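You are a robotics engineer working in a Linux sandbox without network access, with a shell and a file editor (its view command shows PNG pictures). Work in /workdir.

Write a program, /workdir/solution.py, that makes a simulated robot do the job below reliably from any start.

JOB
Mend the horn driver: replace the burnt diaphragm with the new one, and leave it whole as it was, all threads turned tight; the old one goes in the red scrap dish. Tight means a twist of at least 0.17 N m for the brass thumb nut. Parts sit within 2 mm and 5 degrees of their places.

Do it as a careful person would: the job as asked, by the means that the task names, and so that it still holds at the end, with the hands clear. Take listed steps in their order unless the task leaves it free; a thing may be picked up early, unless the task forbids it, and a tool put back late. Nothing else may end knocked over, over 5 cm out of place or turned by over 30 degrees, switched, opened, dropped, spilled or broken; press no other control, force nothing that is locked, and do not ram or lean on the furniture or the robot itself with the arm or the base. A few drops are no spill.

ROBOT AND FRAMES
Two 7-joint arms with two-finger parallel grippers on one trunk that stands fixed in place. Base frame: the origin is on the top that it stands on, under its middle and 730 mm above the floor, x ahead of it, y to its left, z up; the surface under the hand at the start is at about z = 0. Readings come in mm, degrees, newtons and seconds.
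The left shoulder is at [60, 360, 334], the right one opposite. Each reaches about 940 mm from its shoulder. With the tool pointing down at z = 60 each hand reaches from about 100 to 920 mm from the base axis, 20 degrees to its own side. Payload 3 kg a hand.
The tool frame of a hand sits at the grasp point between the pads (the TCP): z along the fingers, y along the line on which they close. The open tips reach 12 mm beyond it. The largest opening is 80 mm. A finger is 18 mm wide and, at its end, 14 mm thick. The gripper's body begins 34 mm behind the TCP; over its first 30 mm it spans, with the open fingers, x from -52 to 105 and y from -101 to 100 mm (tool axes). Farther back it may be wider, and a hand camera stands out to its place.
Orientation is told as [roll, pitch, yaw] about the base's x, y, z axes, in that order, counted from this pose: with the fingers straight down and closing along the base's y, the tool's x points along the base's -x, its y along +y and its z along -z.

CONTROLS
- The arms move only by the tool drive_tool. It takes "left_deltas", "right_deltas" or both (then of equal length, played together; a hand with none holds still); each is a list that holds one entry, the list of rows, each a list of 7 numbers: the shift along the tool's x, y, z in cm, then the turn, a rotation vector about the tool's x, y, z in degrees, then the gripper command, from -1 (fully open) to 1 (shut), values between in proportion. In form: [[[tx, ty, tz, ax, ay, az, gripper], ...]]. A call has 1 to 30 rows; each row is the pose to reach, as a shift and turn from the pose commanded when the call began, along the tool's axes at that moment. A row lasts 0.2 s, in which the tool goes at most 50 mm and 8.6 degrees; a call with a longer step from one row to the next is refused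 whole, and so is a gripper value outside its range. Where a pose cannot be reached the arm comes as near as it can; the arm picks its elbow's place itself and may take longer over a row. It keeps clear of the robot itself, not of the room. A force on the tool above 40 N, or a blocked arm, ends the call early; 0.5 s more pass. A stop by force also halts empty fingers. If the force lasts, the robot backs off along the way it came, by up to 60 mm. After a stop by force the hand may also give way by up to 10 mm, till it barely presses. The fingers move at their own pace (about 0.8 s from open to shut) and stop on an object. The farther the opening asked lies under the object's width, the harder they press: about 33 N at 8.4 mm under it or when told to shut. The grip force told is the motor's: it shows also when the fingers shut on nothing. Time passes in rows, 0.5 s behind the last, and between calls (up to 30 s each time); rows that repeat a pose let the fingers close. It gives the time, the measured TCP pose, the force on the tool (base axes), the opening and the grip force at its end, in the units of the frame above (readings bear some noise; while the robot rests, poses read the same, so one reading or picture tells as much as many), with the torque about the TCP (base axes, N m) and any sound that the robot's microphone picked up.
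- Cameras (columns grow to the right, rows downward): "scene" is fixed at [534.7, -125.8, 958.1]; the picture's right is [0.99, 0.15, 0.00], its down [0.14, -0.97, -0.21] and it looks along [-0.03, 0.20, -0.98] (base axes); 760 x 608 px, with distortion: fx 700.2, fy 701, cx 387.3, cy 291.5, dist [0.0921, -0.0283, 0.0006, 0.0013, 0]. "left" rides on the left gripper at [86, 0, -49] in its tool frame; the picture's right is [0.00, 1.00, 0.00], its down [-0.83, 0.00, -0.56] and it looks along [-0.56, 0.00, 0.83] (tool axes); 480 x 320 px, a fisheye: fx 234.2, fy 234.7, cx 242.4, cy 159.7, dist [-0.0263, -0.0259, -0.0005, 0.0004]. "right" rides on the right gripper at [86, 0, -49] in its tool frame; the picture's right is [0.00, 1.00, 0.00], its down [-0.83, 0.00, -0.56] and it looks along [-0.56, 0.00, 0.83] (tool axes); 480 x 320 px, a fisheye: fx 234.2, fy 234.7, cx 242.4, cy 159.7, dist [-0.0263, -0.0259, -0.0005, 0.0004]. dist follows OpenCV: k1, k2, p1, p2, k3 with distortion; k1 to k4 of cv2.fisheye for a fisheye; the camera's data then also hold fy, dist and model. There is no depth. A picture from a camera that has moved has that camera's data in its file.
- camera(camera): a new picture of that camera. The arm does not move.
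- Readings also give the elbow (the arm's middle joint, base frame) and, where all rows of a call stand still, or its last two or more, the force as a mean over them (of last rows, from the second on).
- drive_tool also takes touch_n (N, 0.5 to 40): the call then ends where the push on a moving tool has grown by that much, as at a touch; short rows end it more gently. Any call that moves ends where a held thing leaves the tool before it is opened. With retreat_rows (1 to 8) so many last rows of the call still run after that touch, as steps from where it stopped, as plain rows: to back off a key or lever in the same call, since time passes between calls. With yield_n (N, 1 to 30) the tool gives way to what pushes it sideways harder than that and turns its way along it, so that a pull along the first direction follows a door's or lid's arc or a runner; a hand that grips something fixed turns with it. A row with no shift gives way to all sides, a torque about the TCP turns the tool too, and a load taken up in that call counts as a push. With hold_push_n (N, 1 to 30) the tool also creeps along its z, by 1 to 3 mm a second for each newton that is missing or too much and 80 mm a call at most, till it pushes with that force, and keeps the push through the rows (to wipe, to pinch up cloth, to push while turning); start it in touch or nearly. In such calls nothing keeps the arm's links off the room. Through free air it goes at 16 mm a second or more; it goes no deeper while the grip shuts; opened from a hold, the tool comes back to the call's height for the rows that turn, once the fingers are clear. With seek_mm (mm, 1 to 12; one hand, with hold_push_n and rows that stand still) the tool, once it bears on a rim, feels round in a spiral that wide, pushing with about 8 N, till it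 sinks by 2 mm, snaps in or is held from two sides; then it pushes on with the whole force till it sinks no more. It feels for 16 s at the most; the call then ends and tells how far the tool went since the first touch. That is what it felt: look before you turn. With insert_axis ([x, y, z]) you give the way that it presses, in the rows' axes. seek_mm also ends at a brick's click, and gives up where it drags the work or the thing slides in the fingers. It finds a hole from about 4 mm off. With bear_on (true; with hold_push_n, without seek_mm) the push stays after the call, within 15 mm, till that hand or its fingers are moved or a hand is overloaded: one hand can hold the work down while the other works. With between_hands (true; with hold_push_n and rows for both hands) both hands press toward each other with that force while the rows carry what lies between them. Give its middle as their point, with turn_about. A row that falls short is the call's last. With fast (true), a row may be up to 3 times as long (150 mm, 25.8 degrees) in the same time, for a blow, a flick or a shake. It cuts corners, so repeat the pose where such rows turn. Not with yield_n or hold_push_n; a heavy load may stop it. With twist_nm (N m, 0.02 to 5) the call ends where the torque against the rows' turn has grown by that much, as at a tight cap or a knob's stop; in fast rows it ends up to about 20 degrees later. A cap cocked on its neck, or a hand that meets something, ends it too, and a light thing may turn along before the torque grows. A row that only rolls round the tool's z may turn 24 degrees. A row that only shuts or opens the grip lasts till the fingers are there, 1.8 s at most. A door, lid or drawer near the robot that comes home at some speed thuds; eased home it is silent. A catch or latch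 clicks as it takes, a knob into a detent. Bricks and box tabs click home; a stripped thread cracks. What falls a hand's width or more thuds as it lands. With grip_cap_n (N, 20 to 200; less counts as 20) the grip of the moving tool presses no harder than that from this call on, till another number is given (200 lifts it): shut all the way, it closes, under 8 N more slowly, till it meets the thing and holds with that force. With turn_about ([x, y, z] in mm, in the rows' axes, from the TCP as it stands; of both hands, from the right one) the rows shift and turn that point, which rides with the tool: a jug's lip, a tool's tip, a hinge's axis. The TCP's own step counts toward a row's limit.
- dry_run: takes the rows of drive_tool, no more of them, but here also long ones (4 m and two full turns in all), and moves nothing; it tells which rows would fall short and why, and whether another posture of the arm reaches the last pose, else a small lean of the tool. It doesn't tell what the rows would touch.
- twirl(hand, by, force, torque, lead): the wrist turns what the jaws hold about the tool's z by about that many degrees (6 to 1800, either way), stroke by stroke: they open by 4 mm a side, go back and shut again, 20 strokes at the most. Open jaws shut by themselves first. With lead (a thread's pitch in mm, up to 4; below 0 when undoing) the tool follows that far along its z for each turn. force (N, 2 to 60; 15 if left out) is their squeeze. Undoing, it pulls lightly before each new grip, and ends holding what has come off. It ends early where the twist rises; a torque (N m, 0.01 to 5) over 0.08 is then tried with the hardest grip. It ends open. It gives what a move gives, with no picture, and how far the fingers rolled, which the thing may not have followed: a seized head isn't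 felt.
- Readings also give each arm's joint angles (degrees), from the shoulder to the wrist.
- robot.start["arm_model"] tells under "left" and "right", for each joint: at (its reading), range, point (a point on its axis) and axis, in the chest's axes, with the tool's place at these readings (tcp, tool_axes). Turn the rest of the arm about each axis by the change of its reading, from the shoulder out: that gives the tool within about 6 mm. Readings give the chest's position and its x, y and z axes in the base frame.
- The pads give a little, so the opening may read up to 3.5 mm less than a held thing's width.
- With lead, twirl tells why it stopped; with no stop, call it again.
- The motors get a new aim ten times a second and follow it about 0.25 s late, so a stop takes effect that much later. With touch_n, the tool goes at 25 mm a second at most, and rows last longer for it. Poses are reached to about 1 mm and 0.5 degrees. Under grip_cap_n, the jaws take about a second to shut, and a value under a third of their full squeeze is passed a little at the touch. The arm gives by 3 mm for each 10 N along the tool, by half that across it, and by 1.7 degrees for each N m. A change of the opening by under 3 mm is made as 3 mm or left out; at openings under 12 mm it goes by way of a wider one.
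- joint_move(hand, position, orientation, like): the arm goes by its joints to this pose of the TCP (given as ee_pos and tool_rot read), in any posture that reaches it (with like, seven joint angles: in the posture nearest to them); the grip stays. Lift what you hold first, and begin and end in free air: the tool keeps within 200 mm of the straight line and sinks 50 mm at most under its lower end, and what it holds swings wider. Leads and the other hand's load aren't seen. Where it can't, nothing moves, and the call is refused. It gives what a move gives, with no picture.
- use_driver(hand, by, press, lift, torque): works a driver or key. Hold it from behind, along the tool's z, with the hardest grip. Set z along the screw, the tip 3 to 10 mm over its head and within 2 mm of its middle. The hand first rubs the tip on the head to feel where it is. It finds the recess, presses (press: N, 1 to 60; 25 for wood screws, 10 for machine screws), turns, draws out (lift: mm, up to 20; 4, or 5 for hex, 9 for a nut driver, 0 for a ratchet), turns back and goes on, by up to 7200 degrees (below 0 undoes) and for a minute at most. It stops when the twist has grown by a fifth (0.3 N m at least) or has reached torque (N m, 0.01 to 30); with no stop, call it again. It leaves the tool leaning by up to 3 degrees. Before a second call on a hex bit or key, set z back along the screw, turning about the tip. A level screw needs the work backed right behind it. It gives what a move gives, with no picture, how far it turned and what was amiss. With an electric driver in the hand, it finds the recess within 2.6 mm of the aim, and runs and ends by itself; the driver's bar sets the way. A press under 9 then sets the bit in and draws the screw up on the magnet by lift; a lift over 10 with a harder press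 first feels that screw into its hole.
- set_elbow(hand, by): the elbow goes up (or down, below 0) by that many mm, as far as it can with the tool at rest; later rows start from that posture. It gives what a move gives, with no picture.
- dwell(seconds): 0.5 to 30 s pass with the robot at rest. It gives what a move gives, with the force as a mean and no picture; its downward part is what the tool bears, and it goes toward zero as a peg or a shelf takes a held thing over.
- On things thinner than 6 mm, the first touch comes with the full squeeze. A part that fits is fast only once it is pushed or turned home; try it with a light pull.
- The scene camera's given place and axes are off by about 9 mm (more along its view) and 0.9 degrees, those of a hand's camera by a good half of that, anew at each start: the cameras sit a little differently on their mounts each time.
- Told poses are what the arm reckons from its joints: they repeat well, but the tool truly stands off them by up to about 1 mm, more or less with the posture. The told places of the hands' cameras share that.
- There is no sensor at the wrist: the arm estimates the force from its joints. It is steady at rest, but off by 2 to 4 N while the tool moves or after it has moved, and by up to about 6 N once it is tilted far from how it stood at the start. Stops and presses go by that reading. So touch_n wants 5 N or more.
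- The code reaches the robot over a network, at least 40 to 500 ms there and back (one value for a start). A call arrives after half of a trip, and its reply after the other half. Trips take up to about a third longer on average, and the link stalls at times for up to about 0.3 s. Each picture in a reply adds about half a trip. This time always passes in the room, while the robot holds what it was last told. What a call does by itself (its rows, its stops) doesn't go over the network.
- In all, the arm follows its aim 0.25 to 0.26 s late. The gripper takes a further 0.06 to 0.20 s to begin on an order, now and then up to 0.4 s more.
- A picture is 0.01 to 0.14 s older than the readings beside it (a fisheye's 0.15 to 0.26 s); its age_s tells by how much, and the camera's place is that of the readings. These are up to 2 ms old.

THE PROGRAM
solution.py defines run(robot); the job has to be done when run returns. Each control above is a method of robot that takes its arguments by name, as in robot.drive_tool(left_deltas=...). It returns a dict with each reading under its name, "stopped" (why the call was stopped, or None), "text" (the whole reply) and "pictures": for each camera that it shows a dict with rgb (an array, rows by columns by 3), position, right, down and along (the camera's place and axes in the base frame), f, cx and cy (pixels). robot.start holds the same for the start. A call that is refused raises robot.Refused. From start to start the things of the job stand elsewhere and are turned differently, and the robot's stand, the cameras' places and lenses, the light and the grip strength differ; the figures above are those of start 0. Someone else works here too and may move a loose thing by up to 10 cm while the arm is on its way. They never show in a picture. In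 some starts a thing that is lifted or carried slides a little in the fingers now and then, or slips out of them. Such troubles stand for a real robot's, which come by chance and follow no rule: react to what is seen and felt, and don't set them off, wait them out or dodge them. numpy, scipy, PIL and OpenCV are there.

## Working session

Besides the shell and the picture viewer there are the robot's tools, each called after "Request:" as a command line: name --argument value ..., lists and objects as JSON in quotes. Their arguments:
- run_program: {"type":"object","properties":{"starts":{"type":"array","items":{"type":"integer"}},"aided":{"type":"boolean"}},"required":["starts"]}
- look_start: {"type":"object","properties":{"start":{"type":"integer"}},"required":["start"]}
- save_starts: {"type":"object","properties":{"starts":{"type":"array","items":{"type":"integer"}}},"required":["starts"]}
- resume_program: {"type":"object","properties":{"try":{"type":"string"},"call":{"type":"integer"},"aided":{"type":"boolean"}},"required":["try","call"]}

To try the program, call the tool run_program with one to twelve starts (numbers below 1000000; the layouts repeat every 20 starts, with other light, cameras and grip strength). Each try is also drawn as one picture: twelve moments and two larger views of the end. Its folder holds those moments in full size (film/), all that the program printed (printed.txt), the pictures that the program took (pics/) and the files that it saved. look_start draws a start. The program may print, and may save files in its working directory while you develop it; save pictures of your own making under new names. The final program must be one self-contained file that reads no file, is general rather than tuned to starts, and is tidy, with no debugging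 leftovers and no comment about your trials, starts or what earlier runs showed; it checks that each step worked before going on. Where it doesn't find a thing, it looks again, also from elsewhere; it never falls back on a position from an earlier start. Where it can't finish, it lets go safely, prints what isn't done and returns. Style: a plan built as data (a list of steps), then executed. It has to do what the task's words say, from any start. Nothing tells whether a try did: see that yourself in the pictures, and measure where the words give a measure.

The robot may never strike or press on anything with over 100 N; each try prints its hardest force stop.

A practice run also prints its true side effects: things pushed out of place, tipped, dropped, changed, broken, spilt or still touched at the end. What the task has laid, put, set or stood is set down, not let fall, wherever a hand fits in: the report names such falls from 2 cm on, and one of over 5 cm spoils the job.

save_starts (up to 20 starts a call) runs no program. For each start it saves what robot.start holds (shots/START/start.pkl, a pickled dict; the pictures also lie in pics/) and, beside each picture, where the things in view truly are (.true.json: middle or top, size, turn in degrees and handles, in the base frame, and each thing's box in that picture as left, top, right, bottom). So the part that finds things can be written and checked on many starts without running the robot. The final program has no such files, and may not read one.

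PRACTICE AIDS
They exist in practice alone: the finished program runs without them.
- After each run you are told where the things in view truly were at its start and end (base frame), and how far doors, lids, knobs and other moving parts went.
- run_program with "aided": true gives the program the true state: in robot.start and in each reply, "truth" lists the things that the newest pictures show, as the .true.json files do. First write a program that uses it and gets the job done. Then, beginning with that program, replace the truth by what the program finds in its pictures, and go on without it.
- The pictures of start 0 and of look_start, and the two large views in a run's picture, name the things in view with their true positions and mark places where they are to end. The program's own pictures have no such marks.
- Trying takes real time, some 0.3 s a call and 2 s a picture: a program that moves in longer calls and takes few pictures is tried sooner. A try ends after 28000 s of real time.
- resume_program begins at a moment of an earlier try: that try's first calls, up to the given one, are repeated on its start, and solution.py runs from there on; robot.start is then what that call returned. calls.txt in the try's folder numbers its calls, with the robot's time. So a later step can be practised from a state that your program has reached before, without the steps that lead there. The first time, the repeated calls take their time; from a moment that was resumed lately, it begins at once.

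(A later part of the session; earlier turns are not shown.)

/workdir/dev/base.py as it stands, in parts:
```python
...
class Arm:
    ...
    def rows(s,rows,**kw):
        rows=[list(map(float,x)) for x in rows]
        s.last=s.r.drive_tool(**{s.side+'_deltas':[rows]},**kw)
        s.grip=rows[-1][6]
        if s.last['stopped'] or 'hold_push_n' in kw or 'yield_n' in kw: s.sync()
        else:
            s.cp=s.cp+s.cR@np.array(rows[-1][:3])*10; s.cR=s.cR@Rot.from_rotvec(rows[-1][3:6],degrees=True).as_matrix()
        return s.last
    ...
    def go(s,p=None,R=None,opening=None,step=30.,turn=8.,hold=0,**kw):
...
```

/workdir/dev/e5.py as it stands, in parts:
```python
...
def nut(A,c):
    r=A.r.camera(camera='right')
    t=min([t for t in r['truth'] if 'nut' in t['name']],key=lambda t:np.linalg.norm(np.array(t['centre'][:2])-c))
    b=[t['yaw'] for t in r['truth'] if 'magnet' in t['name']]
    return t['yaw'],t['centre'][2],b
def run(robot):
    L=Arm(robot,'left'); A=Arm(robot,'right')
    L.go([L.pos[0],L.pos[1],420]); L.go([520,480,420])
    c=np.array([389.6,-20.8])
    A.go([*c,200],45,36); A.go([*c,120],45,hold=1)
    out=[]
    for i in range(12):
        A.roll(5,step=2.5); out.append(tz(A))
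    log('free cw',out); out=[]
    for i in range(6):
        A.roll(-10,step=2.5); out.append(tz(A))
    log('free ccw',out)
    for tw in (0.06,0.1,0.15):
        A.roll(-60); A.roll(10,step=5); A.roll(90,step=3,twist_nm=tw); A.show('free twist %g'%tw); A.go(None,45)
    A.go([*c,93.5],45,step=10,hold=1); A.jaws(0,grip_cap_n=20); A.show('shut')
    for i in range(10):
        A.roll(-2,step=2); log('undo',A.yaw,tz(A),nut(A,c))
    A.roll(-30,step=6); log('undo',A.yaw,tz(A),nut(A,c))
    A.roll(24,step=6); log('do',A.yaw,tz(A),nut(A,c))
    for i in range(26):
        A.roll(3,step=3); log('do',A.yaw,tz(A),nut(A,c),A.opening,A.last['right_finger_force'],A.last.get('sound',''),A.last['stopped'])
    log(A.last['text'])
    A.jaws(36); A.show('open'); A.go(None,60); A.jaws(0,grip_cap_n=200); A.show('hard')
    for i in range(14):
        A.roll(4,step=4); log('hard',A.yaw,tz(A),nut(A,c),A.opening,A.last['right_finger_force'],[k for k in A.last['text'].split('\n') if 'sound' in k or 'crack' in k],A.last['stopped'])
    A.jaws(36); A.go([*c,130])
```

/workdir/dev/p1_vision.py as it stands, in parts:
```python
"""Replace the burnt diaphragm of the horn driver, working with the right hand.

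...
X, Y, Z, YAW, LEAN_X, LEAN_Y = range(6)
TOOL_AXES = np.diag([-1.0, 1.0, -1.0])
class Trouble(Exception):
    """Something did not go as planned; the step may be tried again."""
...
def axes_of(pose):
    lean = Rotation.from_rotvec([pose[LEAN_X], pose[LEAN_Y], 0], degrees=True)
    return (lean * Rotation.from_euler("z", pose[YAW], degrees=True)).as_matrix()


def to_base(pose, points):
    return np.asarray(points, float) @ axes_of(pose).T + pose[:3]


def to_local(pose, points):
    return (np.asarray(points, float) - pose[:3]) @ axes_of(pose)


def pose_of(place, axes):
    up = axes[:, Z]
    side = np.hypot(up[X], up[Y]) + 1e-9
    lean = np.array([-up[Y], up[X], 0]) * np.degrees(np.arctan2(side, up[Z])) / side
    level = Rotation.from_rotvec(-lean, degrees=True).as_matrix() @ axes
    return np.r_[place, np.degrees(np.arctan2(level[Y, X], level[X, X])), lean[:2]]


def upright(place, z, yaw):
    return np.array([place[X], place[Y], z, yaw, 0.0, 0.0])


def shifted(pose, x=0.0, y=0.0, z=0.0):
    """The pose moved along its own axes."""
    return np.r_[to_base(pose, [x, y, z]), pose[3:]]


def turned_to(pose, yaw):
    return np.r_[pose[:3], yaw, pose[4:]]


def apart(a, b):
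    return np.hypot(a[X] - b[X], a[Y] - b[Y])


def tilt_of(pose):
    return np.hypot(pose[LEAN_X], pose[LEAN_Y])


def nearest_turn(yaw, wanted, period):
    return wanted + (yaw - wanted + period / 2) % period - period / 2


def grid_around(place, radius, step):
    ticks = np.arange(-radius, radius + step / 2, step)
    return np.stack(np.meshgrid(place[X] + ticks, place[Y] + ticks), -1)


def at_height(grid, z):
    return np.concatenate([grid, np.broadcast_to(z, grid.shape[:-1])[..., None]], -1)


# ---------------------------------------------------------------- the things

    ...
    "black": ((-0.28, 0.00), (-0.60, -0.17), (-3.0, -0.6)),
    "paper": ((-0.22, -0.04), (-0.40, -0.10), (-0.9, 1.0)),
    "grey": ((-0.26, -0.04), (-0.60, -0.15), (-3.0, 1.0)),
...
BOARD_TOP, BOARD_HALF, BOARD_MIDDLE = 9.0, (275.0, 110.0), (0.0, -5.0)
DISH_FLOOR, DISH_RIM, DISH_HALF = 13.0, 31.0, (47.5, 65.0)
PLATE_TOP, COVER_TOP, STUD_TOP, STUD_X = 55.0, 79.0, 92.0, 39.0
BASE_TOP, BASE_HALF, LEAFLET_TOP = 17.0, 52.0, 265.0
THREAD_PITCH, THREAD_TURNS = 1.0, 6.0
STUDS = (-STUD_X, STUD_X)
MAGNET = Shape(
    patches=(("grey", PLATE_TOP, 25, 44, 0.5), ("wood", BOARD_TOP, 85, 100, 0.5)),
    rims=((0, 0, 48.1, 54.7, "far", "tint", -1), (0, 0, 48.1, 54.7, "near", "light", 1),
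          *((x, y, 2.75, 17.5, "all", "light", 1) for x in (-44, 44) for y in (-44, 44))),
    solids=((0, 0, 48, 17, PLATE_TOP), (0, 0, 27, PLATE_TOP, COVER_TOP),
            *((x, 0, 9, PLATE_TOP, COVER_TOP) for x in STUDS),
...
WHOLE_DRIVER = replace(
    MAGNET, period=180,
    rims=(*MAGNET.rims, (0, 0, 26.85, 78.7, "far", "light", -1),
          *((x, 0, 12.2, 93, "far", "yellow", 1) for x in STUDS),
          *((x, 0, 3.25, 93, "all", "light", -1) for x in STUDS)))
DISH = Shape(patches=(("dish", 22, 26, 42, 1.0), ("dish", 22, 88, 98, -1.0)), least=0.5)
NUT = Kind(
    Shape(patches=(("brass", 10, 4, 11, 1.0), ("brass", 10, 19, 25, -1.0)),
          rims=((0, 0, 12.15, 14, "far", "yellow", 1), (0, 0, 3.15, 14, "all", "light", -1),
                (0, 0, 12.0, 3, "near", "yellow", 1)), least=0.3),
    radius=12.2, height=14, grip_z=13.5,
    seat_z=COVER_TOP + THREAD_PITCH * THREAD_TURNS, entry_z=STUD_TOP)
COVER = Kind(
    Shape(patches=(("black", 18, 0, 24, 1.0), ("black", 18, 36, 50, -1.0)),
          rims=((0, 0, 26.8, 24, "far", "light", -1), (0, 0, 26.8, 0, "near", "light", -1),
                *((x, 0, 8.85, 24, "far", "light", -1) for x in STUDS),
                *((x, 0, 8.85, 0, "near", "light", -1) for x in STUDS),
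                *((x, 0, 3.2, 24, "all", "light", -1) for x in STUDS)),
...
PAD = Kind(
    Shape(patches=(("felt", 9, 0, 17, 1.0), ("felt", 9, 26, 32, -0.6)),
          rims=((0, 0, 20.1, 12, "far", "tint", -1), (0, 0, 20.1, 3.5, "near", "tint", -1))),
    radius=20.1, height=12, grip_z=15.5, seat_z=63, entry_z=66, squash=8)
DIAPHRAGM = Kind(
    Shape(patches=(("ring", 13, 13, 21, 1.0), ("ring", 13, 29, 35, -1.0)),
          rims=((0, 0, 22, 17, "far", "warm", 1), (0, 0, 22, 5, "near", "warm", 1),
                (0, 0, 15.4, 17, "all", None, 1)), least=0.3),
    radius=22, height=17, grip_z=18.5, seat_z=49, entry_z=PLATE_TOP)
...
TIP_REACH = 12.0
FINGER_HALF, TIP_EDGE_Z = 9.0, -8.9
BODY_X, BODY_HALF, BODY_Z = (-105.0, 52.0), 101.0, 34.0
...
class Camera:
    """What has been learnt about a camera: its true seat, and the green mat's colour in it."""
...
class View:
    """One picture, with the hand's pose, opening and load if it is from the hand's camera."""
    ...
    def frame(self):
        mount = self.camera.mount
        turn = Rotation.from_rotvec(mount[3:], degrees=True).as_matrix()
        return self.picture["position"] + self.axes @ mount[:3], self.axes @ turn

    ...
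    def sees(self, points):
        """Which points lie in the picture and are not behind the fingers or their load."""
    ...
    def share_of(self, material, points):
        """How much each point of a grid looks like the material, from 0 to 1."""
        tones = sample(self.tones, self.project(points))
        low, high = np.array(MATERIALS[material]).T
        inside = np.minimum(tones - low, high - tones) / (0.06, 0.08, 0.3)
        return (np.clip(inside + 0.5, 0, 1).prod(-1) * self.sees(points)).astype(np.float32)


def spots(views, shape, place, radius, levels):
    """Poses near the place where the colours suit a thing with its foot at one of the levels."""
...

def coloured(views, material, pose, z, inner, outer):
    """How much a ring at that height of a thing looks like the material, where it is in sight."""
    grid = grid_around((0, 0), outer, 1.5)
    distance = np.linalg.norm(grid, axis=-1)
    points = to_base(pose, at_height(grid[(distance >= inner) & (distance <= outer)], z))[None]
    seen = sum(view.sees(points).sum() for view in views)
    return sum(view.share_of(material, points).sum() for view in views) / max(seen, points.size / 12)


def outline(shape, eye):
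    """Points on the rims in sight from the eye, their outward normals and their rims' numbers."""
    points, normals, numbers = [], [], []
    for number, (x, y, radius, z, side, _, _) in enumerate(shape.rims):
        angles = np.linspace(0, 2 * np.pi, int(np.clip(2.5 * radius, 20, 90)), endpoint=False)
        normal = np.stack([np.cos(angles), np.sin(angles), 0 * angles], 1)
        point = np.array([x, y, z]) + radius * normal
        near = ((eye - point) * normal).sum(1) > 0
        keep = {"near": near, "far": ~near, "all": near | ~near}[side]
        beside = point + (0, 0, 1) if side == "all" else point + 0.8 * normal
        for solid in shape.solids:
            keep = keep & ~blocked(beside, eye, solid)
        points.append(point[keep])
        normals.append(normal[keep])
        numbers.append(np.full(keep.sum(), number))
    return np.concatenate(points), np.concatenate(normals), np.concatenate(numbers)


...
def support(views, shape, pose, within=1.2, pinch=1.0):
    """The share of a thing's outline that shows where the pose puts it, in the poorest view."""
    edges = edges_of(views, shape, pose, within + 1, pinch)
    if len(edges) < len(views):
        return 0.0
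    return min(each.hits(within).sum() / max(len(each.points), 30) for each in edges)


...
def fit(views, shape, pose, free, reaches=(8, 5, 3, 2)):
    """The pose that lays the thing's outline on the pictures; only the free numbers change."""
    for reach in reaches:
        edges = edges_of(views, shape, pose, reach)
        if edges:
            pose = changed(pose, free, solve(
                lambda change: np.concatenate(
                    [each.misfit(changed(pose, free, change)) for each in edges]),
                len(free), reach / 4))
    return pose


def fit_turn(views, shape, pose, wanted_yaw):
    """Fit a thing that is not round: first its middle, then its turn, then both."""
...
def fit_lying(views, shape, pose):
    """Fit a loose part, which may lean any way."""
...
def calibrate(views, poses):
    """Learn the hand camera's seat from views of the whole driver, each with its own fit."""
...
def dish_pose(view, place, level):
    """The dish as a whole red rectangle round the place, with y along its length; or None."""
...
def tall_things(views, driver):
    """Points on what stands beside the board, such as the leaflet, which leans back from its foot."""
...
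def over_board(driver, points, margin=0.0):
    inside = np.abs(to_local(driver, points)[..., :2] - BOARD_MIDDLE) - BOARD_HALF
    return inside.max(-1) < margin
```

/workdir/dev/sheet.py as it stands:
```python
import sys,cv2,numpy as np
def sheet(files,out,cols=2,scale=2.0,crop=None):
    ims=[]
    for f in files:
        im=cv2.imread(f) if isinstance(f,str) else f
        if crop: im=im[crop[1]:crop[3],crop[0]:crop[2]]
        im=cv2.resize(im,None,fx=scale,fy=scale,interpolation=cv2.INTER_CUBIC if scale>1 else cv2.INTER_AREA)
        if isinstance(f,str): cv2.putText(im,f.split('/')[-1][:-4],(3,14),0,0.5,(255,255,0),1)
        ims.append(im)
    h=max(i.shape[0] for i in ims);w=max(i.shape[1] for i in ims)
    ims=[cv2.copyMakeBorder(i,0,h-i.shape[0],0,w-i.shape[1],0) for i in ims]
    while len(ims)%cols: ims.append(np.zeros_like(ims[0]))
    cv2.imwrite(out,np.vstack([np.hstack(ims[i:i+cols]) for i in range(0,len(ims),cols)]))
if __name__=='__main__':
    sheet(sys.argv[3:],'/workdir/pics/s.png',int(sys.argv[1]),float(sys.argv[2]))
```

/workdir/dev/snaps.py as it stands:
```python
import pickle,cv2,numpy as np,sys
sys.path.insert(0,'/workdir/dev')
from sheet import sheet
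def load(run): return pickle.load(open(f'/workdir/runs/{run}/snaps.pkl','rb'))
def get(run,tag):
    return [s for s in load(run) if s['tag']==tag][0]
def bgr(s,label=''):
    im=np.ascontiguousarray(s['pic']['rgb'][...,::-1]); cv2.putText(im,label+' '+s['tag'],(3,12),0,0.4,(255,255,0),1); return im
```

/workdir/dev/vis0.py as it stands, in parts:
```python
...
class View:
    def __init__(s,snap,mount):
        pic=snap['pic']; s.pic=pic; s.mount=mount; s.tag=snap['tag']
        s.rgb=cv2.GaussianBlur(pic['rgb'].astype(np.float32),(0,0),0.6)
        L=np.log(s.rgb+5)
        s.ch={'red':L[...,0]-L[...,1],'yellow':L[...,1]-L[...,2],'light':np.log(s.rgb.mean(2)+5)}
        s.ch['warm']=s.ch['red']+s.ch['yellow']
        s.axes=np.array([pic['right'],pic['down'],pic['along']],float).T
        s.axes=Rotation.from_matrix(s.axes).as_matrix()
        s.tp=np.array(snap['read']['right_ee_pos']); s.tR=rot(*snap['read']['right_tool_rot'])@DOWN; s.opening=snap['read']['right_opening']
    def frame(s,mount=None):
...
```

```bash
cd /workdir/dev && cat > p2_job.py <<'EOF'


# ---------------------------------------------------------------- the arms

SHOULDER = (60.0, -360.0)
WRIST_TURNS = (-95.0, 185.0)  # the hand's usable yaws, counted from the arm's heading
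LEFT_REST = (520.0, 480.0, 420.0)


def heading_to(place):
    return np.degrees(np.arctan2(place[Y] - SHOULDER[Y], place[X] - SHOULDER[X]))


def usable_yaws(place, wanted, spacing):
    """Yaws so far apart that the wrist can take at the place, nearest to the wanted one first."""
    low, high = heading_to(place) + np.array(WRIST_TURNS)
    yaws = wanted + np.arange(-720, 720, spacing)
    return sorted(yaws[(yaws >= low) & (yaws <= high)], key=lambda yaw: abs(yaw - wanted))


def crowding(hand, opening, points):
    """How far the points come into the room that the fingers and the gripper's body need."""
    x, y, z = to_local(hand, points).T
    fingers = np.max([abs(x) - FINGER_HALF, abs(y) - opening / 2 - FINGER_THICK,
                      -TIP_REACH - z], axis=0)
    body = np.max([BODY_X[0] - x, x - BODY_X[1], abs(y) - BODY_HALF, BODY_Z - z], axis=0)
    return max(0.0, 5 - fingers.min(initial=5), 10 - body.min(initial=10))


class Arm:
    """One arm. It keeps the pose last commanded, its aim, since rows count from there."""

    def __init__(self, robot, side):
        self.robot, self.side, self.reply = robot, side, robot.start
        self.aim, self.asked_opening = self.pose, min(self.read("opening"), 80.0)

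    def read(self, name):
        return self.reply[f"{self.side}_{name}"]

    @property
    def pose(self):
        turn = Rotation.from_euler("xyz", self.read("tool_rot"), degrees=True)
        pose = pose_of(self.read("ee_pos"), turn.as_matrix())
        return turned_to(pose, nearest_turn(pose[YAW], heading_to(pose) + np.mean(WRIST_TURNS), 360))

    def drive(self, path, **options):
        """Run through (pose, opening) pairs, one a row; tell whether nothing stopped the hand."""
        axes, turn, rows = axes_of(self.aim) @ TOOL_AXES, np.zeros(3), []
        for pose, opening in path:
            short = Rotation.from_matrix(axes.T @ axes_of(pose) @ TOOL_AXES).as_rotvec(degrees=True)
            long = short * (1 - 360 / max(np.linalg.norm(short), 1.0))
            turn = long if np.linalg.norm(long - turn) < np.linalg.norm(short - turn) else short
            row = np.r_[(pose[:3] - self.aim[:3]) @ axes / 10, turn, 1 - opening / 40]
            rows.append(row.round(4).tolist())
        self.reply = self.robot.drive_tool(**{f"{self.side}_deltas": [rows]}, **options)
        self.aim, self.asked_opening = path[-1]
        if self.reply["stopped"] or "hold_push_n" in options:
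            self.aim = self.pose
        return not self.reply["stopped"]

    def move(self, pose, step=30.0, **options):
        """Go straight to the pose at so many mm a row; tell whether nothing stopped the hand."""
        change = pose - self.aim
        count = max(np.linalg.norm(change[:3]) / step, (abs(change[YAW]) + tilt_of(change)) / 8)
        poses = [*np.linspace(self.aim, pose, int(count) + 2)[1:], pose]
        return all(self.drive([(each, self.asked_opening) for each in poses[k:k + 20]], **options)
                   for k in range(0, len(poses), 20))

    def settle(self, pose):
        """Take out what the hand falls short of the pose by."""
        for _ in range(2):
            if 0.4 < apart(self.pose, pose) < 3:
                self.aim = np.r_[self.pose[:2], self.aim[2:]]
                self.move(pose)

    def jaws(self, opening, **options):
        self.drive([(self.aim, min(opening, 80.0))], **options)

    def seek(self):
        """Feel round for the hole under what the hand bears on, and push it home."""
        self.drive([(self.aim, self.asked_opening)] * 2, hold_push_n=8, seek_mm=4)

    def stroke(self, start, turn, rise, force, pace=23.5):
        """Open round a nut, wind back to the start yaw, grip with the force and turn it."""
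        def rolled(pose, yaw, rise, pace):
            count = int(abs(yaw - pose[YAW]) / pace) + 1
            return np.linspace(pose, shifted(turned_to(pose, yaw), z=rise), count + 1)[1:]

        wide = 2 * NUT.radius + 10
        back = rolled(self.aim, start, 0.0, 23.5)
        forth = rolled(back[-1], start + turn, rise, pace)
        path = [(pose, wide) for pose in (self.aim, *back)]
        path += [(pose, 0.0) for pose in (back[-1], *forth)]
        if not self.drive(path, grip_cap_n=force):
            raise Trouble("the hand was stopped while turning a nut")

    def holds(self, kind):
        width = 2 * kind.radius
        return (width - 1.5 * kind.squash - 5 < self.read("opening") < width + 3
                and self.read("finger_force") > 3)


# ---------------------------------------------------------------- the job

CARRY_Z, SURVEY_Z = 135.0, 290.0
LIGHT_GRIP, HARD_GRIP = 21.0, 38.0
TIGHT_TWIST = 0.22  # N m, with a margin over the 0.17 asked for
FLAT, SEEN = 6.0, 0.5  # the tilt that counts as none; the share of an outline that must show
# Places to lay parts down and places to search from, in the driver's frame.
PARKING = ((-225, -70), (-225, 50), (-135, 35), (-135, -60), (225, -70), (225, 50), (135, 35))
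LOOKOUTS = ((0, 0), (170, -60), (-170, -60), (300, 0), (-300, 0))
# Views for calibration: the yaw from the arm's heading, the hand's height, its offset ahead.
CALIBRATION_VIEWS = ((0, 220, 0), (-90, 170, 35), (0, 140, 30), (90, 170, 35), (180, 150, 35))


@dataclass(eq=False)
class Part:
    name: str
    kind: Kind
    seat_x: float = 0.0      # where it belongs on the line through the studs
    shiny: bool = None       # whether its dome shines, for a diaphragm
    pose: np.ndarray = None  # where it was last seen or put


class Job:
    """What is known of the bench, and the steps that the plan is made of."""

    def __init__(self, robot):
        self.robot = robot
        self.arm, self.left = Arm(robot, "right"), Arm(robot, "left")
        self.camera, self.scene_camera = Camera(), Camera()
        self.parts = {part.name: part for part in (
            Part("near nut", NUT, -STUD_X), Part("far nut", NUT, STUD_X),
            Part("cover", COVER), Part("felt pad", PAD),
            Part("burnt diaphragm", DIAPHRAGM, shiny=False),
            Part("new diaphragm", DIAPHRAGM, shiny=True))}
        self.driver, self.dish, self.tall = None, None, np.zeros((0, 3))
        self.held, self.hold = None, None  # the part in the hand, and its pose in the hand's frame

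    # ------------------------------------------------------------ moving about

    def move(self, pose, **options):
        arrived = self.arm.move(pose, **options)
        self.check_held()
        return arrived

    def check_held(self):
        if self.held is not None and not self.arm.holds(self.held.kind):
            part, self.held = self.held, None
            part.pose = upright(self.arm.pose, self.driver[Z] + BOARD_TOP, self.arm.pose[YAW])
            raise Trouble(f"the {part.name} slipped out of the fingers")

    def rise(self):
        if self.arm.aim[Z] < CARRY_Z - 1:
            self.move(np.r_[self.arm.aim[:2], CARRY_Z, self.arm.aim[3:]], step=15)

    def travel(self, pose):
        """Go to a pose by way of the carrying height."""
        self.rise()
        above = np.r_[pose[:2], max(pose[Z], CARRY_Z), pose[3:]]
        arrived = self.move(above)
        if arrived and pose[Z] < CARRY_Z:
            arrived = self.move(pose, step=5, touch_n=10)
        if not arrived or np.linalg.norm((self.arm.pose - pose)[:3]) > 4:
            raise Trouble("the hand did not get where it was sent")

    def obstacles(self, place, but):
        """The top points of each thing round the place."""
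        ground = at_height(grid_around(place, 130, 4), self.driver[Z]).reshape(-1, 3)
        ground[over_board(self.driver, ground), Z] += BOARD_TOP
        base = at_height(grid_around((0, 0), BASE_HALF, 4), BASE_TOP).reshape(-1, 3)
        studs = np.array([(x, 0, STUD_TOP) for x in STUDS])
        things = [ground, self.tall, to_base(self.driver, np.r_[base, disc(48, PLATE_TOP)]),
                  to_base(self.driver, studs)]
        if self.dish is not None:
            tray = at_height(grid_around((0, 0), DISH_HALF[Y], 2.5), DISH_RIM).reshape(-1, 3)
            beyond = (np.abs(tray[:, :2]) - DISH_HALF).max(1)
            things.append(to_base(self.dish, tray[(beyond <= 0) & (beyond > -6)]))
        return things + [to_base(part.pose, disc(part.kind.radius, part.kind.height))
                         for part in self.parts.values()
                         if part.pose is not None and part not in (but, self.held)]

    def roomiest(self, hands, opening, but=None):
        """Of some poses for the hand, best liked first, the one that keeps clearest of things."""
        things = self.obstacles(hands[0], but)
        costs = [sum(crowding(hand, opening, points) ** 2 for points in things) + 0.3 * rank
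                 for rank, hand in enumerate(hands)]
        return hands[int(np.argmin(costs))]

    # ------------------------------------------------------------ looking

    def snap(self):
        picture = self.robot.camera(camera="right")["pictures"]["right"]
        load = None if self.held is None else (self.held.kind.radius + 2, 6 - self.hold[Z])
        return View(picture, self.camera, self.arm.pose, self.arm.read("opening"), load)

    def look(self, place, yaw, height, ahead):
        self.travel(shifted(upright(place, height, yaw), x=ahead))
        return self.snap()

    def views_of(self, place, height=CARRY_Z):
        """Two pictures of the place from different sides."""
        hands = [shifted(upright(place, height, yaw), x=30)
                 for yaw in usable_yaws(place, self.driver[YAW], 30)]
        last = self.roomiest(hands, 80)
        others = [hand for hand in hands if 45 < abs(hand[YAW] - last[YAW]) < 135]
        first = self.roomiest(sorted(others, key=lambda hand: -hand[YAW]), 80)
        return [self.look(hand, hand[YAW], height, 0) for hand in (first, last)]

    def likely_places(self, shape, last):
        """Where a thing may be: where it was, then wherever its colours show from higher up."""
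        if last is not None:
            yield last
        centre = self.driver if last is None else last
        lookouts = sorted((shifted(self.driver, x, y) for x, y in LOOKOUTS),
                          key=lambda lookout: apart(lookout, centre))
        tried = []
        for lookout in lookouts:
            for yaw in usable_yaws(lookout, self.driver[YAW], 180):
                view = self.look(lookout, yaw, 230, 0)
                found = spots([view], shape, lookout, 240, [self.driver[Z] + BOARD_TOP])
                for spot in sorted(found, key=lambda spot: apart(spot, centre)):
                    standing = np.linalg.norm(self.tall[:, :2] - spot[:2], axis=1) < 8
                    if not standing.any() and all(apart(spot, old) > 15 for old in tried):
                        tried.append(spot)
                        yield spot

    def search(self, name, shape, last, levels, identify, height=CARRY_Z):
        """The pose of a thing and the pictures that show it; identify fits and judges a guess."""
        for place in self.likely_places(shape, last):
            views = self.views_of(place, height)
            for guess in [place] + spots(views, shape, place, 60, self.driver[Z] + np.array(levels)):
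                pose = identify(views, guess)
                if pose is not None:
                    return pose, views
        raise Trouble(f"the {name} was not found")

    def find_driver(self):
        def identify(views, guess):
            pose = upright(guess, self.driver[Z], self.driver[YAW])
            pose = fit(views, MAGNET, pose, (X, Y, YAW))
            if apart(pose, self.driver) > 4:
                pose = fit_turn(views, MAGNET, pose, pose[YAW])
            return pose if support(views, MAGNET, pose) > SEEN else None

        self.driver, views = self.search("driver", MAGNET, self.driver, [0], identify)
        return views

    def find_dish(self):
        def identify(views, guess):
            poses = [dish_pose(view, guess, self.driver[Z]) for view in views]
            return next((pose for pose in poses[::-1] if pose is not None), None)

        self.dish, _ = self.search("scrap dish", DISH, self.dish, [0], identify, height=190)

    def find(self, part):
        """Update where the part lies, and give the pictures that show it."""
        shape = part.kind.shape

        def identify(views, guess):
            pose, share = fit_lying(views, shape, guess)
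            return self.at_rest(part, views, pose) if share > SEEN and self.may_be(
                part, views, pose) else None

        part.pose, views = self.search(part.name, shape, part.pose, range(0, 100, 9), identify)
        if apart(part.pose, self.driver) < 60:
            self.driver = fit(views, MAGNET, self.driver, (X, Y, YAW), (5, 3, 2))
        return views

    def may_be(self, part, views, pose):
        """Whether a fitted outline has the part's colours and is not that of its like."""
        if not -10 < pose[Z] < 110 or coloured(views, pose, *part.kind.shape.patches[0][:4]) < 0.4:
            return False
        if part.shiny is not None:
            return part.shiny == (coloured(views, pose, "scorched", 12, 0, 10) < 0.5)
        return not any(other is not part and other.kind is part.kind
                       and apart(other.pose, pose) < other.kind.radius
                       for other in self.parts.values())

    def at_rest(self, part, views, pose):
        """A fitted pose made exact where the part lies flat on something known."""
        if tilt_of(pose) > FLAT:
            return pose
        levels = self.driver[Z] + np.array([0, BOARD_TOP, DISH_FLOOR, COVER_TOP, part.kind.seat_z])
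        level = levels[np.abs(levels - pose[Z]).argmin()]
        pose = upright(pose, level if abs(level - pose[Z]) < 2 else pose[Z], pose[YAW])
        return fit(views, part.kind.shape, pose, self.free_numbers(part), (3, 2))

    @staticmethod
    def free_numbers(part):
        return (X, Y, YAW) if part.kind.shape.period else (X, Y)

    def seat_of(self, part):
        return shifted(self.driver, x=part.seat_x, z=part.kind.seat_z)

    def is_seated(self, part):
        """Whether the part was last seen in its place; a nut may be anywhere on its thread."""
        seat, period = self.seat_of(part), part.kind.shape.period
        lowest = seat[Z] - (THREAD_PITCH * THREAD_TURNS if part.kind is NUT else 0)
        turn = nearest_turn(part.pose[YAW] - seat[YAW], 0, period) if period else 0
        return (apart(part.pose, seat) < 1.8 and lowest - 3 < part.pose[Z] < seat[Z] + 2
                and tilt_of(part.pose) < FLAT and abs(turn) < 4)

    # ------------------------------------------------------------ taking and putting

    def reach_for(self, part, views):
        """Bring the open fingers round a part that the pictures show, after a closer look."""
        kind = part.kind
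        opening = min(2 * kind.radius + 16, 80)
        wanted = nearest_turn(part.pose[YAW], self.driver[YAW], 180) if kind.shape.period else None
        yaws = (usable_yaws(part.pose, self.driver[YAW], 15) if wanted is None
                else usable_yaws(part.pose, wanted, 180))
        hand = self.roomiest([shifted(turned_to(part.pose, yaw), z=kind.grip_z) for yaw in yaws],
                             opening, part)
        self.arm.jaws(opening)
        self.travel(shifted(hand, z=28))
        view = self.snap()
        if support([view], kind.shape, part.pose, 3.0) < SEEN:
            raise Trouble(f"the {part.name} is no longer where it was")
        part.pose = fit([*views, view], kind.shape, part.pose, self.free_numbers(part), (3, 2))
        hand = shifted(turned_to(part.pose, hand[YAW]), z=kind.grip_z)
        self.move(shifted(hand, z=6), step=4, touch_n=8)
        self.move(hand, step=1.5, touch_n=6)
        if np.linalg.norm((self.arm.pose - hand)[:3]) > 3.5:
            raise Trouble(f"the fingers met something on the way to the {part.name}")
        self.arm.settle(hand)

    def note_hold(self, part):
        """The jaws have centred the part along their line; the rest is as it was seen."""
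        self.held, self.hold = part, seen_from(self.arm.pose, part.pose)
        self.hold[Y] = 0.0

    def take(self, part, views):
        kind = part.kind
        self.reach_for(part, views)
        self.arm.jaws(2 * kind.radius - kind.squash if kind.squash else 0, grip_cap_n=LIGHT_GRIP)
        if not self.arm.holds(kind):
            raise Trouble(f"the fingers did not get hold of the {part.name}")
        self.note_hold(part)
        hand = self.arm.aim
        clear = 8 + (kind.entry_z - kind.seat_z if apart(hand, self.driver) < 60 else 0)
        if not self.move(hand + (0, 0, clear, 0, 0, 0), step=3, touch_n=15):
            self.move(hand, step=2, touch_n=10)
            self.held = None
            raise Trouble(f"the {part.name} is stuck")
        self.rise()

    def hand_for(self, pose):
        """The hand's pose that puts the held part at the pose."""
        axes = axes_of(pose) @ axes_of(self.hold).T
        hand = pose_of(pose[:3] - axes @ self.hold[:3], axes)
        return turned_to(hand, nearest_turn(hand[YAW], pose[YAW], 360))

    def placings(self, pose, spacing):
        """The hand's poses that put the held part there, turned by multiples of the spacing."""
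        twist = nearest_turn(self.hold[YAW], 0, 180) if self.held.kind.shape.period else 0
        self.hold[YAW] = twist
        return [self.hand_for(turned_to(pose, yaw)) for yaw in usable_yaws(pose, pose[YAW], spacing)]

    def measure_slide(self):
        """See how far the held part has slid down between the fingers, and allow for it."""
        view, kind = self.snap(), self.held.kind
        view.load = None
        pinch = min(1.0, view.opening / (2 * kind.radius)) if kind.squash else 1.0
        holds = [self.hold - (0, 0, slide, 0, 0, 0) for slide in np.arange(0, 10, 0.5)]
        shares = [support([view], kind.shape, carried(view.hand, hold), 1.0, pinch) for hold in holds]
        best = int(np.argmax(shares))
        if shares[best] > max(shares[:4]) + 0.15:
            self.hold = holds[best]

    def release(self, pose):
        part, self.held = self.held, None
        part.pose = pose
        self.arm.jaws(2 * part.kind.radius + 12)
        self.rise()

    def set_down(self, hand):
        """Lower the held part till it bears, about where the hand has that pose, and let go."""
        self.travel(hand + (0, 0, 12, 0, 0, 0))
        if self.move(hand - (0, 0, 6, 0, 0, 0), step=1, touch_n=6):
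            raise Trouble(f"there is nothing under the {self.held.name}")
        self.release(carried(hand, self.hold))

    def lay_aside(self):
        """Set the held part on a bare place of the board."""
        others = [part.pose for part in self.parts.values()
                  if part is not self.held and part.pose is not None]
        for x, y in PARKING:
            spot = shifted(self.driver, x, y, BOARD_TOP)
            if all(apart(spot, other) > 70 for other in others):
                hand = self.roomiest(self.placings(spot, 180), 80)
                view = self.look(hand, hand[YAW], CARRY_Z, 0)
                if coloured([view], spot, "wood", 0, 0, 36) > 0.85:
                    return self.set_down(hand)
        raise Trouble("there is no bare place on the board")

    # ------------------------------------------------------------ the steps

    def survey(self):
        """Move the left arm aside, find the driver, and calibrate the hand's camera on it."""
        rest = upright(LEFT_REST, LEFT_REST[Z], self.left.aim[YAW])
        self.left.move(upright(self.left.aim, rest[Z], rest[YAW]))
        self.left.move(rest)
        self.arm.jaws(80)
        self.move(upright(self.arm.aim, max(self.arm.aim[Z], SURVEY_Z), self.arm.aim[YAW]))
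        scene = View(self.robot.camera(camera="scene")["pictures"]["scene"], self.scene_camera)
        ahead = [upright((x, y), 0, 0) for x, y in ((450, 0), (450, -250), (450, 200), (650, -100))]
        for place in spots([scene], MAGNET, ahead[0], 400, [0]) + ahead:
            pose = self.driver_in(self.look(place, heading_to(place), SURVEY_Z, 0), place, 220)
            if pose is not None:
                break
        else:
            raise Trouble("the driver was not found")
        views = [self.look(pose, heading_to(pose) + yaw, height, offset)
                 for yaw, height, offset in CALIBRATION_VIEWS]
        fits = [(view, self.driver_in(view, pose, 50)) for view in views]
        fits = [(view, own) for view, own in fits if own is not None]
        if len(fits) < 3:
            raise Trouble("the driver could not be made out from enough sides")
        self.driver = calibrate(*zip(*fits))
        if support([view for view, _ in fits], WHOLE_DRIVER, self.driver) < SEEN:
            self.camera.mount = np.zeros(6)
            raise Trouble("the pictures of the driver do not agree")
        self.driver[YAW] = nearest_turn(self.driver[YAW], heading_to(self.driver), 180)
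        self.tall = tall_things(views, self.driver)
        for part in self.parts.values():
            if not part.shiny:
                part.pose = shifted(self.driver, x=part.seat_x,
                                    z=COVER_TOP if part.kind is NUT else part.kind.seat_z)

    def driver_in(self, view, place, radius):
        """The whole driver as one picture shows it near the place, or None."""
        for spot in spots([view], MAGNET, place, radius, [0]):
            pose = fit_turn([view], WHOLE_DRIVER, spot, heading_to(spot))
            if support([view], WHOLE_DRIVER, pose) > SEEN and abs(pose[Z]) < 30:
                return pose
        return None

    def unscrew(self, nut):
        """Turn the nut off its thread and lift it."""
        views = self.find(nut)
        if not self.is_seated(nut):
            return
        self.reach_for(nut, views)
        start, sweep = heading_to(nut.pose) + WRIST_TURNS[0], np.ptp(WRIST_TURNS)
        top = self.seat_of(nut)[Z] + NUT.grip_z
        needed = int(np.ceil(360 * THREAD_TURNS / sweep))
        for count in range(1, needed + 5):
            rise = np.clip(top - self.arm.aim[Z], 0, THREAD_PITCH * sweep / 360)
            self.arm.stroke(start, sweep, rise, HARD_GRIP if count == 1 else LIGHT_GRIP)
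            if not self.arm.holds(NUT):
                raise Trouble(f"the fingers lost the {nut.name}")
            if count >= needed:
                hand = self.arm.aim
                if self.arm.move(shifted(hand, z=6), step=1, touch_n=8):
                    self.held, self.hold = nut, upright((0, 0), -NUT.grip_z, 0)
                    self.move(shifted(hand, z=16), step=3)
                    return
                self.arm.move(hand)
        raise Trouble(f"the {nut.name} does not come off")

    def park(self, part):
        """Lay the part on the board."""
        if self.held is not part:
            self.take(part, self.find(part))
        self.lay_aside()

    def scrap(self, part):
        """Lay the part in the scrap dish."""
        self.find_dish()
        if self.held is not part:
            views = self.find(part)
            if self.in_dish(part):
                return
            self.take(part, views)
        middle = shifted(self.dish, z=DISH_FLOOR)
        middle[YAW] = nearest_turn(middle[YAW], self.driver[YAW], 180)
        hand = self.roomiest(self.placings(middle, 30), 2 * part.kind.radius + 12)
        if coloured([self.look(hand, hand[YAW], CARRY_Z, 0)], middle, "dish", 0, 0, 36) < 0.7:
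            raise Trouble("the scrap dish is no longer where it was")
        self.set_down(hand)
        self.find(part)
        if not self.in_dish(part):
            raise Trouble(f"the {part.name} is not in the dish")

    def in_dish(self, part):
        inside = np.abs(to_local(self.dish, part.pose[:3])[:2]) < np.array(DISH_HALF) - 15
        return inside.all() and part.pose[Z] < DISH_RIM

    def seat(self, part):
        """Put the part in its place in the driver."""
        if self.held is part:
            self.lay_aside()
        views = self.find(part)
        if self.is_seated(part):
            return
        self.take(part, views)
        self.find_driver()
        self.measure_slide()
        seat = self.seat_of(part)
        hand = self.placings(seat, 180)[0]
        above = hand + (0, 0, part.kind.entry_z - part.kind.seat_z + 4, 0, 0, 0)
        self.travel(above + (0, 0, 8, 0, 0, 0))
        if self.move(above, step=1.5, touch_n=6):
            self.arm.settle(above)
            self.move(hand - (0, 0, 4, 0, 0, 0), step=1.2, touch_n=6)
        if self.arm.pose[Z] > hand[Z] + 1.5:
            self.arm.seek()
            self.check_held()
        if self.arm.pose[Z] > hand[Z] + 2.5:
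            raise Trouble(f"the {part.name} does not go into its place")
        self.release(seat)
        self.find(part)
        if not self.is_seated(part):
            raise Trouble(f"the {part.name} does not sit in its place")

    def tighten(self, nut):
        """Run the nut down its thread, then turn it with a hard grip till it bears the twist."""
        views = self.find(nut)
        if not self.is_seated(nut):
            self.seat(nut)
            views = self.find(nut)
        self.reach_for(nut, views)
        start, sweep = heading_to(nut.pose) + WRIST_TURNS[1], np.ptp(WRIST_TURNS)
        bottom = self.driver[Z] + COVER_TOP + NUT.grip_z
        needed = int(np.ceil(360 * THREAD_TURNS / sweep))
        for count in range(1, needed + 4):
            sink = np.clip(self.arm.aim[Z] - bottom, 0, THREAD_PITCH * sweep / 360)
            self.arm.stroke(start, -sweep, -sink, LIGHT_GRIP)
            if not self.arm.holds(NUT):
                raise Trouble(f"the fingers lost the {nut.name}")
            if count >= needed and self.bears_twist():
                break
        else:
            raise Trouble(f"the {nut.name} does not get tight")
        nut.pose[Z] = self.driver[Z] + COVER_TOP
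        self.find(nut)
        if not self.is_seated(nut) or nut.pose[Z] > self.driver[Z] + COVER_TOP + 2:
            raise Trouble(f"the {nut.name} is not down on the cover")

    def bears_twist(self):
        """Turn the nut hard, then twice measure the twist that falls away as the jaws open."""
        start = heading_to(self.arm.aim) + 30
        self.arm.stroke(start, -45, 0.0, HARD_GRIP, pace=4)
        twists = []
        for count in range(6):
            self.arm.stroke(start - 7 * count, -12, 0.0, HARD_GRIP, pace=3)
            loaded = self.arm.read("torque")[Z]
            self.arm.jaws(2 * NUT.radius + 10)
            twists.append(loaded - self.arm.read("torque")[Z])
            if sum(twist > TIGHT_TWIST for twist in twists) == 2:
                return True
        return False

    def inspect(self, scrap):
        """See that the driver is whole and the scrap still in its dish, and lift the hand clear."""
        self.scrap(scrap)
        if support(self.find_driver(), WHOLE_DRIVER, self.driver) < SEEN:
            raise Trouble("the driver does not look whole")
        self.travel(upright(self.driver, SURVEY_Z, self.driver[YAW]))

    def recover(self):
        """After trouble: open the fingers unless they carry something, and go up."""
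        self.arm.aim = self.arm.pose
        if self.held is None:
            self.arm.jaws(max(self.arm.asked_opening, self.arm.read("opening") + 12))
        self.rise()

    def let_go(self):
        """Leave the hand empty and clear of things."""
        try:
            self.recover()
            if self.held is not None:
                self.lay_aside()
        except (Trouble, self.robot.Refused):
            if self.held is not None:
                self.arm.move(upright(self.arm.aim, 10, self.arm.aim[YAW]), step=2, touch_n=6)
                self.release(self.arm.pose)


PLAN = (
    (Job.survey,),
    (Job.unscrew, "near nut"), (Job.park, "near nut"),
    (Job.unscrew, "far nut"), (Job.park, "far nut"),
    (Job.park, "cover"),
    (Job.park, "felt pad"),
    (Job.scrap, "burnt diaphragm"),
    (Job.seat, "new diaphragm"),
    (Job.seat, "felt pad"),
    (Job.seat, "cover"),
    (Job.seat, "near nut"), (Job.tighten, "near nut"),
    (Job.seat, "far nut"), (Job.tighten, "far nut"),
    (Job.inspect, "burnt diaphragm"),
)
TRIES = 5


def described(step):
    return " ".join((step[0].__name__, *step[1:]))


def carry_out(job, step):
    """Do one step, trying again after trouble; tell whether it got done."""
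    action, *names = step
    for attempt in range(TRIES):
        try:
            if attempt:
                job.recover()
            action(job, *(job.parts[name] for name in names))
            return True
        except (Trouble, job.robot.Refused) as trouble:
            print(f"{described(step)}: {trouble}")
    return False


def run(robot):
    job = Job(robot)
    for number, step in enumerate(PLAN):
        if not carry_out(job, step):
            job.let_go()
            print("Not done:", ", ".join(described(rest) for rest in PLAN[number:]))
            return
    print("The horn driver is mended.")
EOF
python3 - <<'EOF'
s=open('p1_vision.py').read()
def rep(a,b):
    global s
    assert s.count(a)==1,a
    s=s.replace(a,b)
rep('''def upright(place, z, yaw):''','''def seen_from(frame, pose):
    """The pose in the frame of another."""
    return pose_of(to_local(frame, pose[:3]), axes_of(frame).T @ axes_of(pose))


def carried(frame, pose):
    """The pose in the base frame of a thing that has the given one in another frame."""
    return pose_of(to_base(frame, pose[:3]), axes_of(frame) @ axes_of(pose))


def upright(place, z, yaw):''')
rep('''# ---------------------------------------------------------------- the things''','''def disc(radius, z, inner=0.0, step=2.0):
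    grid = grid_around((0, 0), radius, step)
    distance = np.linalg.norm(grid, axis=-1)
    return at_height(grid[(distance >= inner) & (distance <= radius)], z)


# ---------------------------------------------------------------- the things''')
a=s.index('def coloured'); b=s.index('def outline')
s=s[:a]+'''def coloured(views, pose, material, z, inner, outer):
    """How much a ring at that height of a thing looks like the material, where it is in sight."""
    points = to_base(pose, disc(outer, z, inner))[None]
    seen = max(sum(view.sees(points).sum() for view in views), points.shape[1] / 4)
    return sum(view.share_of(material, points).sum() for view in views) / seen


'''+s[b:]
rep('''FINGER_HALF, TIP_EDGE_Z = 9.0, -8.9''','''FINGER_HALF, FINGER_THICK, TIP_EDGE_Z = 9.0, 14.0, -8.9''')
rep('''    "paper":''','''    "scorched": ((-0.40, 0.60), (-0.60, 0.40), (-4.0, -1.15)),
    "paper":''')
rep('grip_z=13.5','grip_z=14')
rep('squash=8','squash=10')
open('p1_vision.py','w').write(s)
EOF
cat p1_vision.py p2_job.py > prog.py && python3 -c "import prog" && awk 'length>100' prog.py; wc -l prog.py
```

```text
    """Points on what stands beside the board, such as the leaflet, which leans back from its foot."""
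        return turned_to(pose, nearest_turn(pose[YAW], heading_to(pose) + np.mean(WRIST_TURNS), 360))
            for guess in [place] + spots(views, shape, place, 60, self.driver[Z] + np.array(levels)):
        return [self.hand_for(turned_to(pose, yaw)) for yaw in usable_yaws(pose, pose[YAW], spacing)]
        shares = [support([view], kind.shape, carried(view.hand, hold), 1.0, pinch) for hold in holds]
1142 prog.py
```

```bash
cd /workdir/dev && cat > t4.py <<'EOF'
from snaps import *
from prog import *
import time
np.set_printoptions(suppress=True,precision=2,linewidth=190)
M=pickle.load(open('mounts2.pkl','rb'))
def hand_of(read):
    return pose_of(read['right_ee_pos'],Rotation.from_euler('xyz',read['right_tool_rot'],degrees=True).as_matrix())
def tr(s,name,near=None):
    c=[t for t in s['truth'] if name in t['name'] and 'centre' in t]
    if near is not None: c.sort(key=lambda t:apart(t['centre'],near))
    return c[0] if c else None
def tpose(t): return upright(t['centre'],t['centre'][2]-t['size'][2]/2,t['yaw'])
RUNS=['005_start%d'%i for i in (2,5,9,14,7,18)]+['004_start0','004_start12']
def setup(r,verbose=False):
    G={s['tag']:s for s in load(r)}; cam=Camera()
    V=lambda t,load=None:View(G[t]['pic'],cam,hand_of(G[t]['read']),G[t]['read']['right_opening'],load)
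    views=[V('cal%d'%i) for i in range(5)]
    t0=time.time()
    own=[Job.driver_in(None,v,upright([425,0],0,0),50) for v in views]
    if verbose:
        for v,o in zip(views,own): print('   own',o,None if o is None else support([v],WHOLE_DRIVER,o))
    f=[(v,o) for v,o in zip(views,own) if o is not None]
    d=calibrate(*zip(*f))
    if verbose: print(r,d,'mount',cam.mount,'was',M.get(r),'sup',np.array([support([v],WHOLE_DRIVER,d) for v in views]),'t %.1f'%(time.time()-t0))
    return G,V,d,views
if __name__=='__main__':
    for r in RUNS[:6]: setup(r,True)
EOF
python3 t4.py
```

```text
   own [408.41   5.97  11.29  44.69   0.     0.  ] 0.9194915254237288
   own [408.85   5.29  11.51  44.9    0.     0.  ] 0.8612244897959184
   own [419.2   -1.72  10.66  44.92   0.     0.  ] 0.7312775330396476
   own [426.63   8.54  11.26  44.69   0.     0.  ] 0.8518518518518519
   own [416.13  16.08  11.51  44.85   0.     0.  ] 0.8289473684210527
005_start2 [417.8    6.97  16.15  43.72   0.     0.  ] mount [-4.21  9.17  0.14  0.15 -0.67  0.88] was [-4.18 -0.1  14.01  0.16 -0.62  0.69] sup [0.91 0.85 0.72 0.86 0.82] t 3.2
   own [413.58   3.77   1.09  44.57   0.     0.  ] 0.9017094017094017
   own [414.25   5.32   0.81  44.63   0.     0.  ] 0.8739837398373984
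   own [418.42   4.38   1.4   44.58   0.     0.  ] 0.7787610619469026
   own [419.05   8.61   1.05  44.59   0.     0.  ] 0.8502024291497976
   own None None
005_start5 [416.61   6.91   0.32  45.29   0.     0.  ] mount [-1.26  0.08  2.14 -0.79  0.45 -0.52] was [-1.03  0.04  2.04 -0.79  0.28 -0.18] sup [0.91 0.89 0.81 0.87 0.83] t 3.0
   own [416.27   5.77   5.96  44.84   0.     0.  ] 0.9012875536480687
   own [415.88   6.42   6.21  44.93   0.     0.  ] 0.9146341463414634
   own [417.8    5.28   6.26  45.14   0.     0.  ] 0.8571428571428571
   own [419.07   7.23   6.12  44.85   0.     0.  ] 0.8785425101214575
   own [416.96   8.57   6.26  45.29   0.     0.  ] 0.8311111111111111
005_start9 [417.44   6.86   0.4   45.23   0.     0.  ] mount [-1.99 -2.2   5.6  -0.06  0.52 -0.07] was [-2.06 -2.    5.23 -0.06  0.55 -0.13] sup [0.91 0.91 0.84 0.88 0.84] t 3.1
   own [421.07  11.63  -9.11  44.78   0.     0.  ] 0.9310344827586207
   own None None
   own None None
   own None None
   own None None
005_start14 [421.38  11.37  -9.05  44.86   0.     0.  ] mount [ 0.    0.03 -0.01 -0.01 -0.08 -0.1 ] was [ -1.1    0.72 -11.47   0.17   0.11  -0.16] sup [0.94 0.9  0.12 0.12 0.2 ] t 2.7
   own [411.6    3.3    5.19  44.7    0.     0.  ] 0.9191489361702128
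   own [412.57   3.72   5.66  44.72   0.     0.  ] 0.8744939271255061
   own [420.2    1.52   5.62  44.8    0.     0.  ] 0.7876106194690266
   own [422.64   9.68   5.29  44.67   0.     0.  ] 0.8623481781376519
   own [414.02  12.31   5.34  45.06   0.     0.  ] 0.8105726872246696
005_start7 [417.36   6.78   0.54  44.83   0.     0.  ] mount [-1.66  1.07  7.19 -0.43  0.04 -0.02] was [-2.02  1.17  7.35 -0.37  0.16  0.01] sup [0.93 0.87 0.77 0.88 0.75] t 2.8
   own [409.86   5.31   6.52  45.04   0.     0.  ] 0.8945147679324894
   own [409.45   5.31   6.68  45.09   0.     0.  ] 0.8612244897959184
   own [418.66  -0.21   6.8   45.03   0.     0.  ] 0.7973568281938326
   own [424.21   9.06   6.61  45.     0.     0.  ] 0.854251012145749
   own None None
005_start18 [416.81   7.18  -0.26  45.07   0.     0.  ] mount [-4.19  1.82  9.47  0.14  0.14  0.03] was [-4.1   2.26  8.77  0.15  0.14 -0.04] sup [0.89 0.86 0.79 0.85 0.78] t 2.2
```

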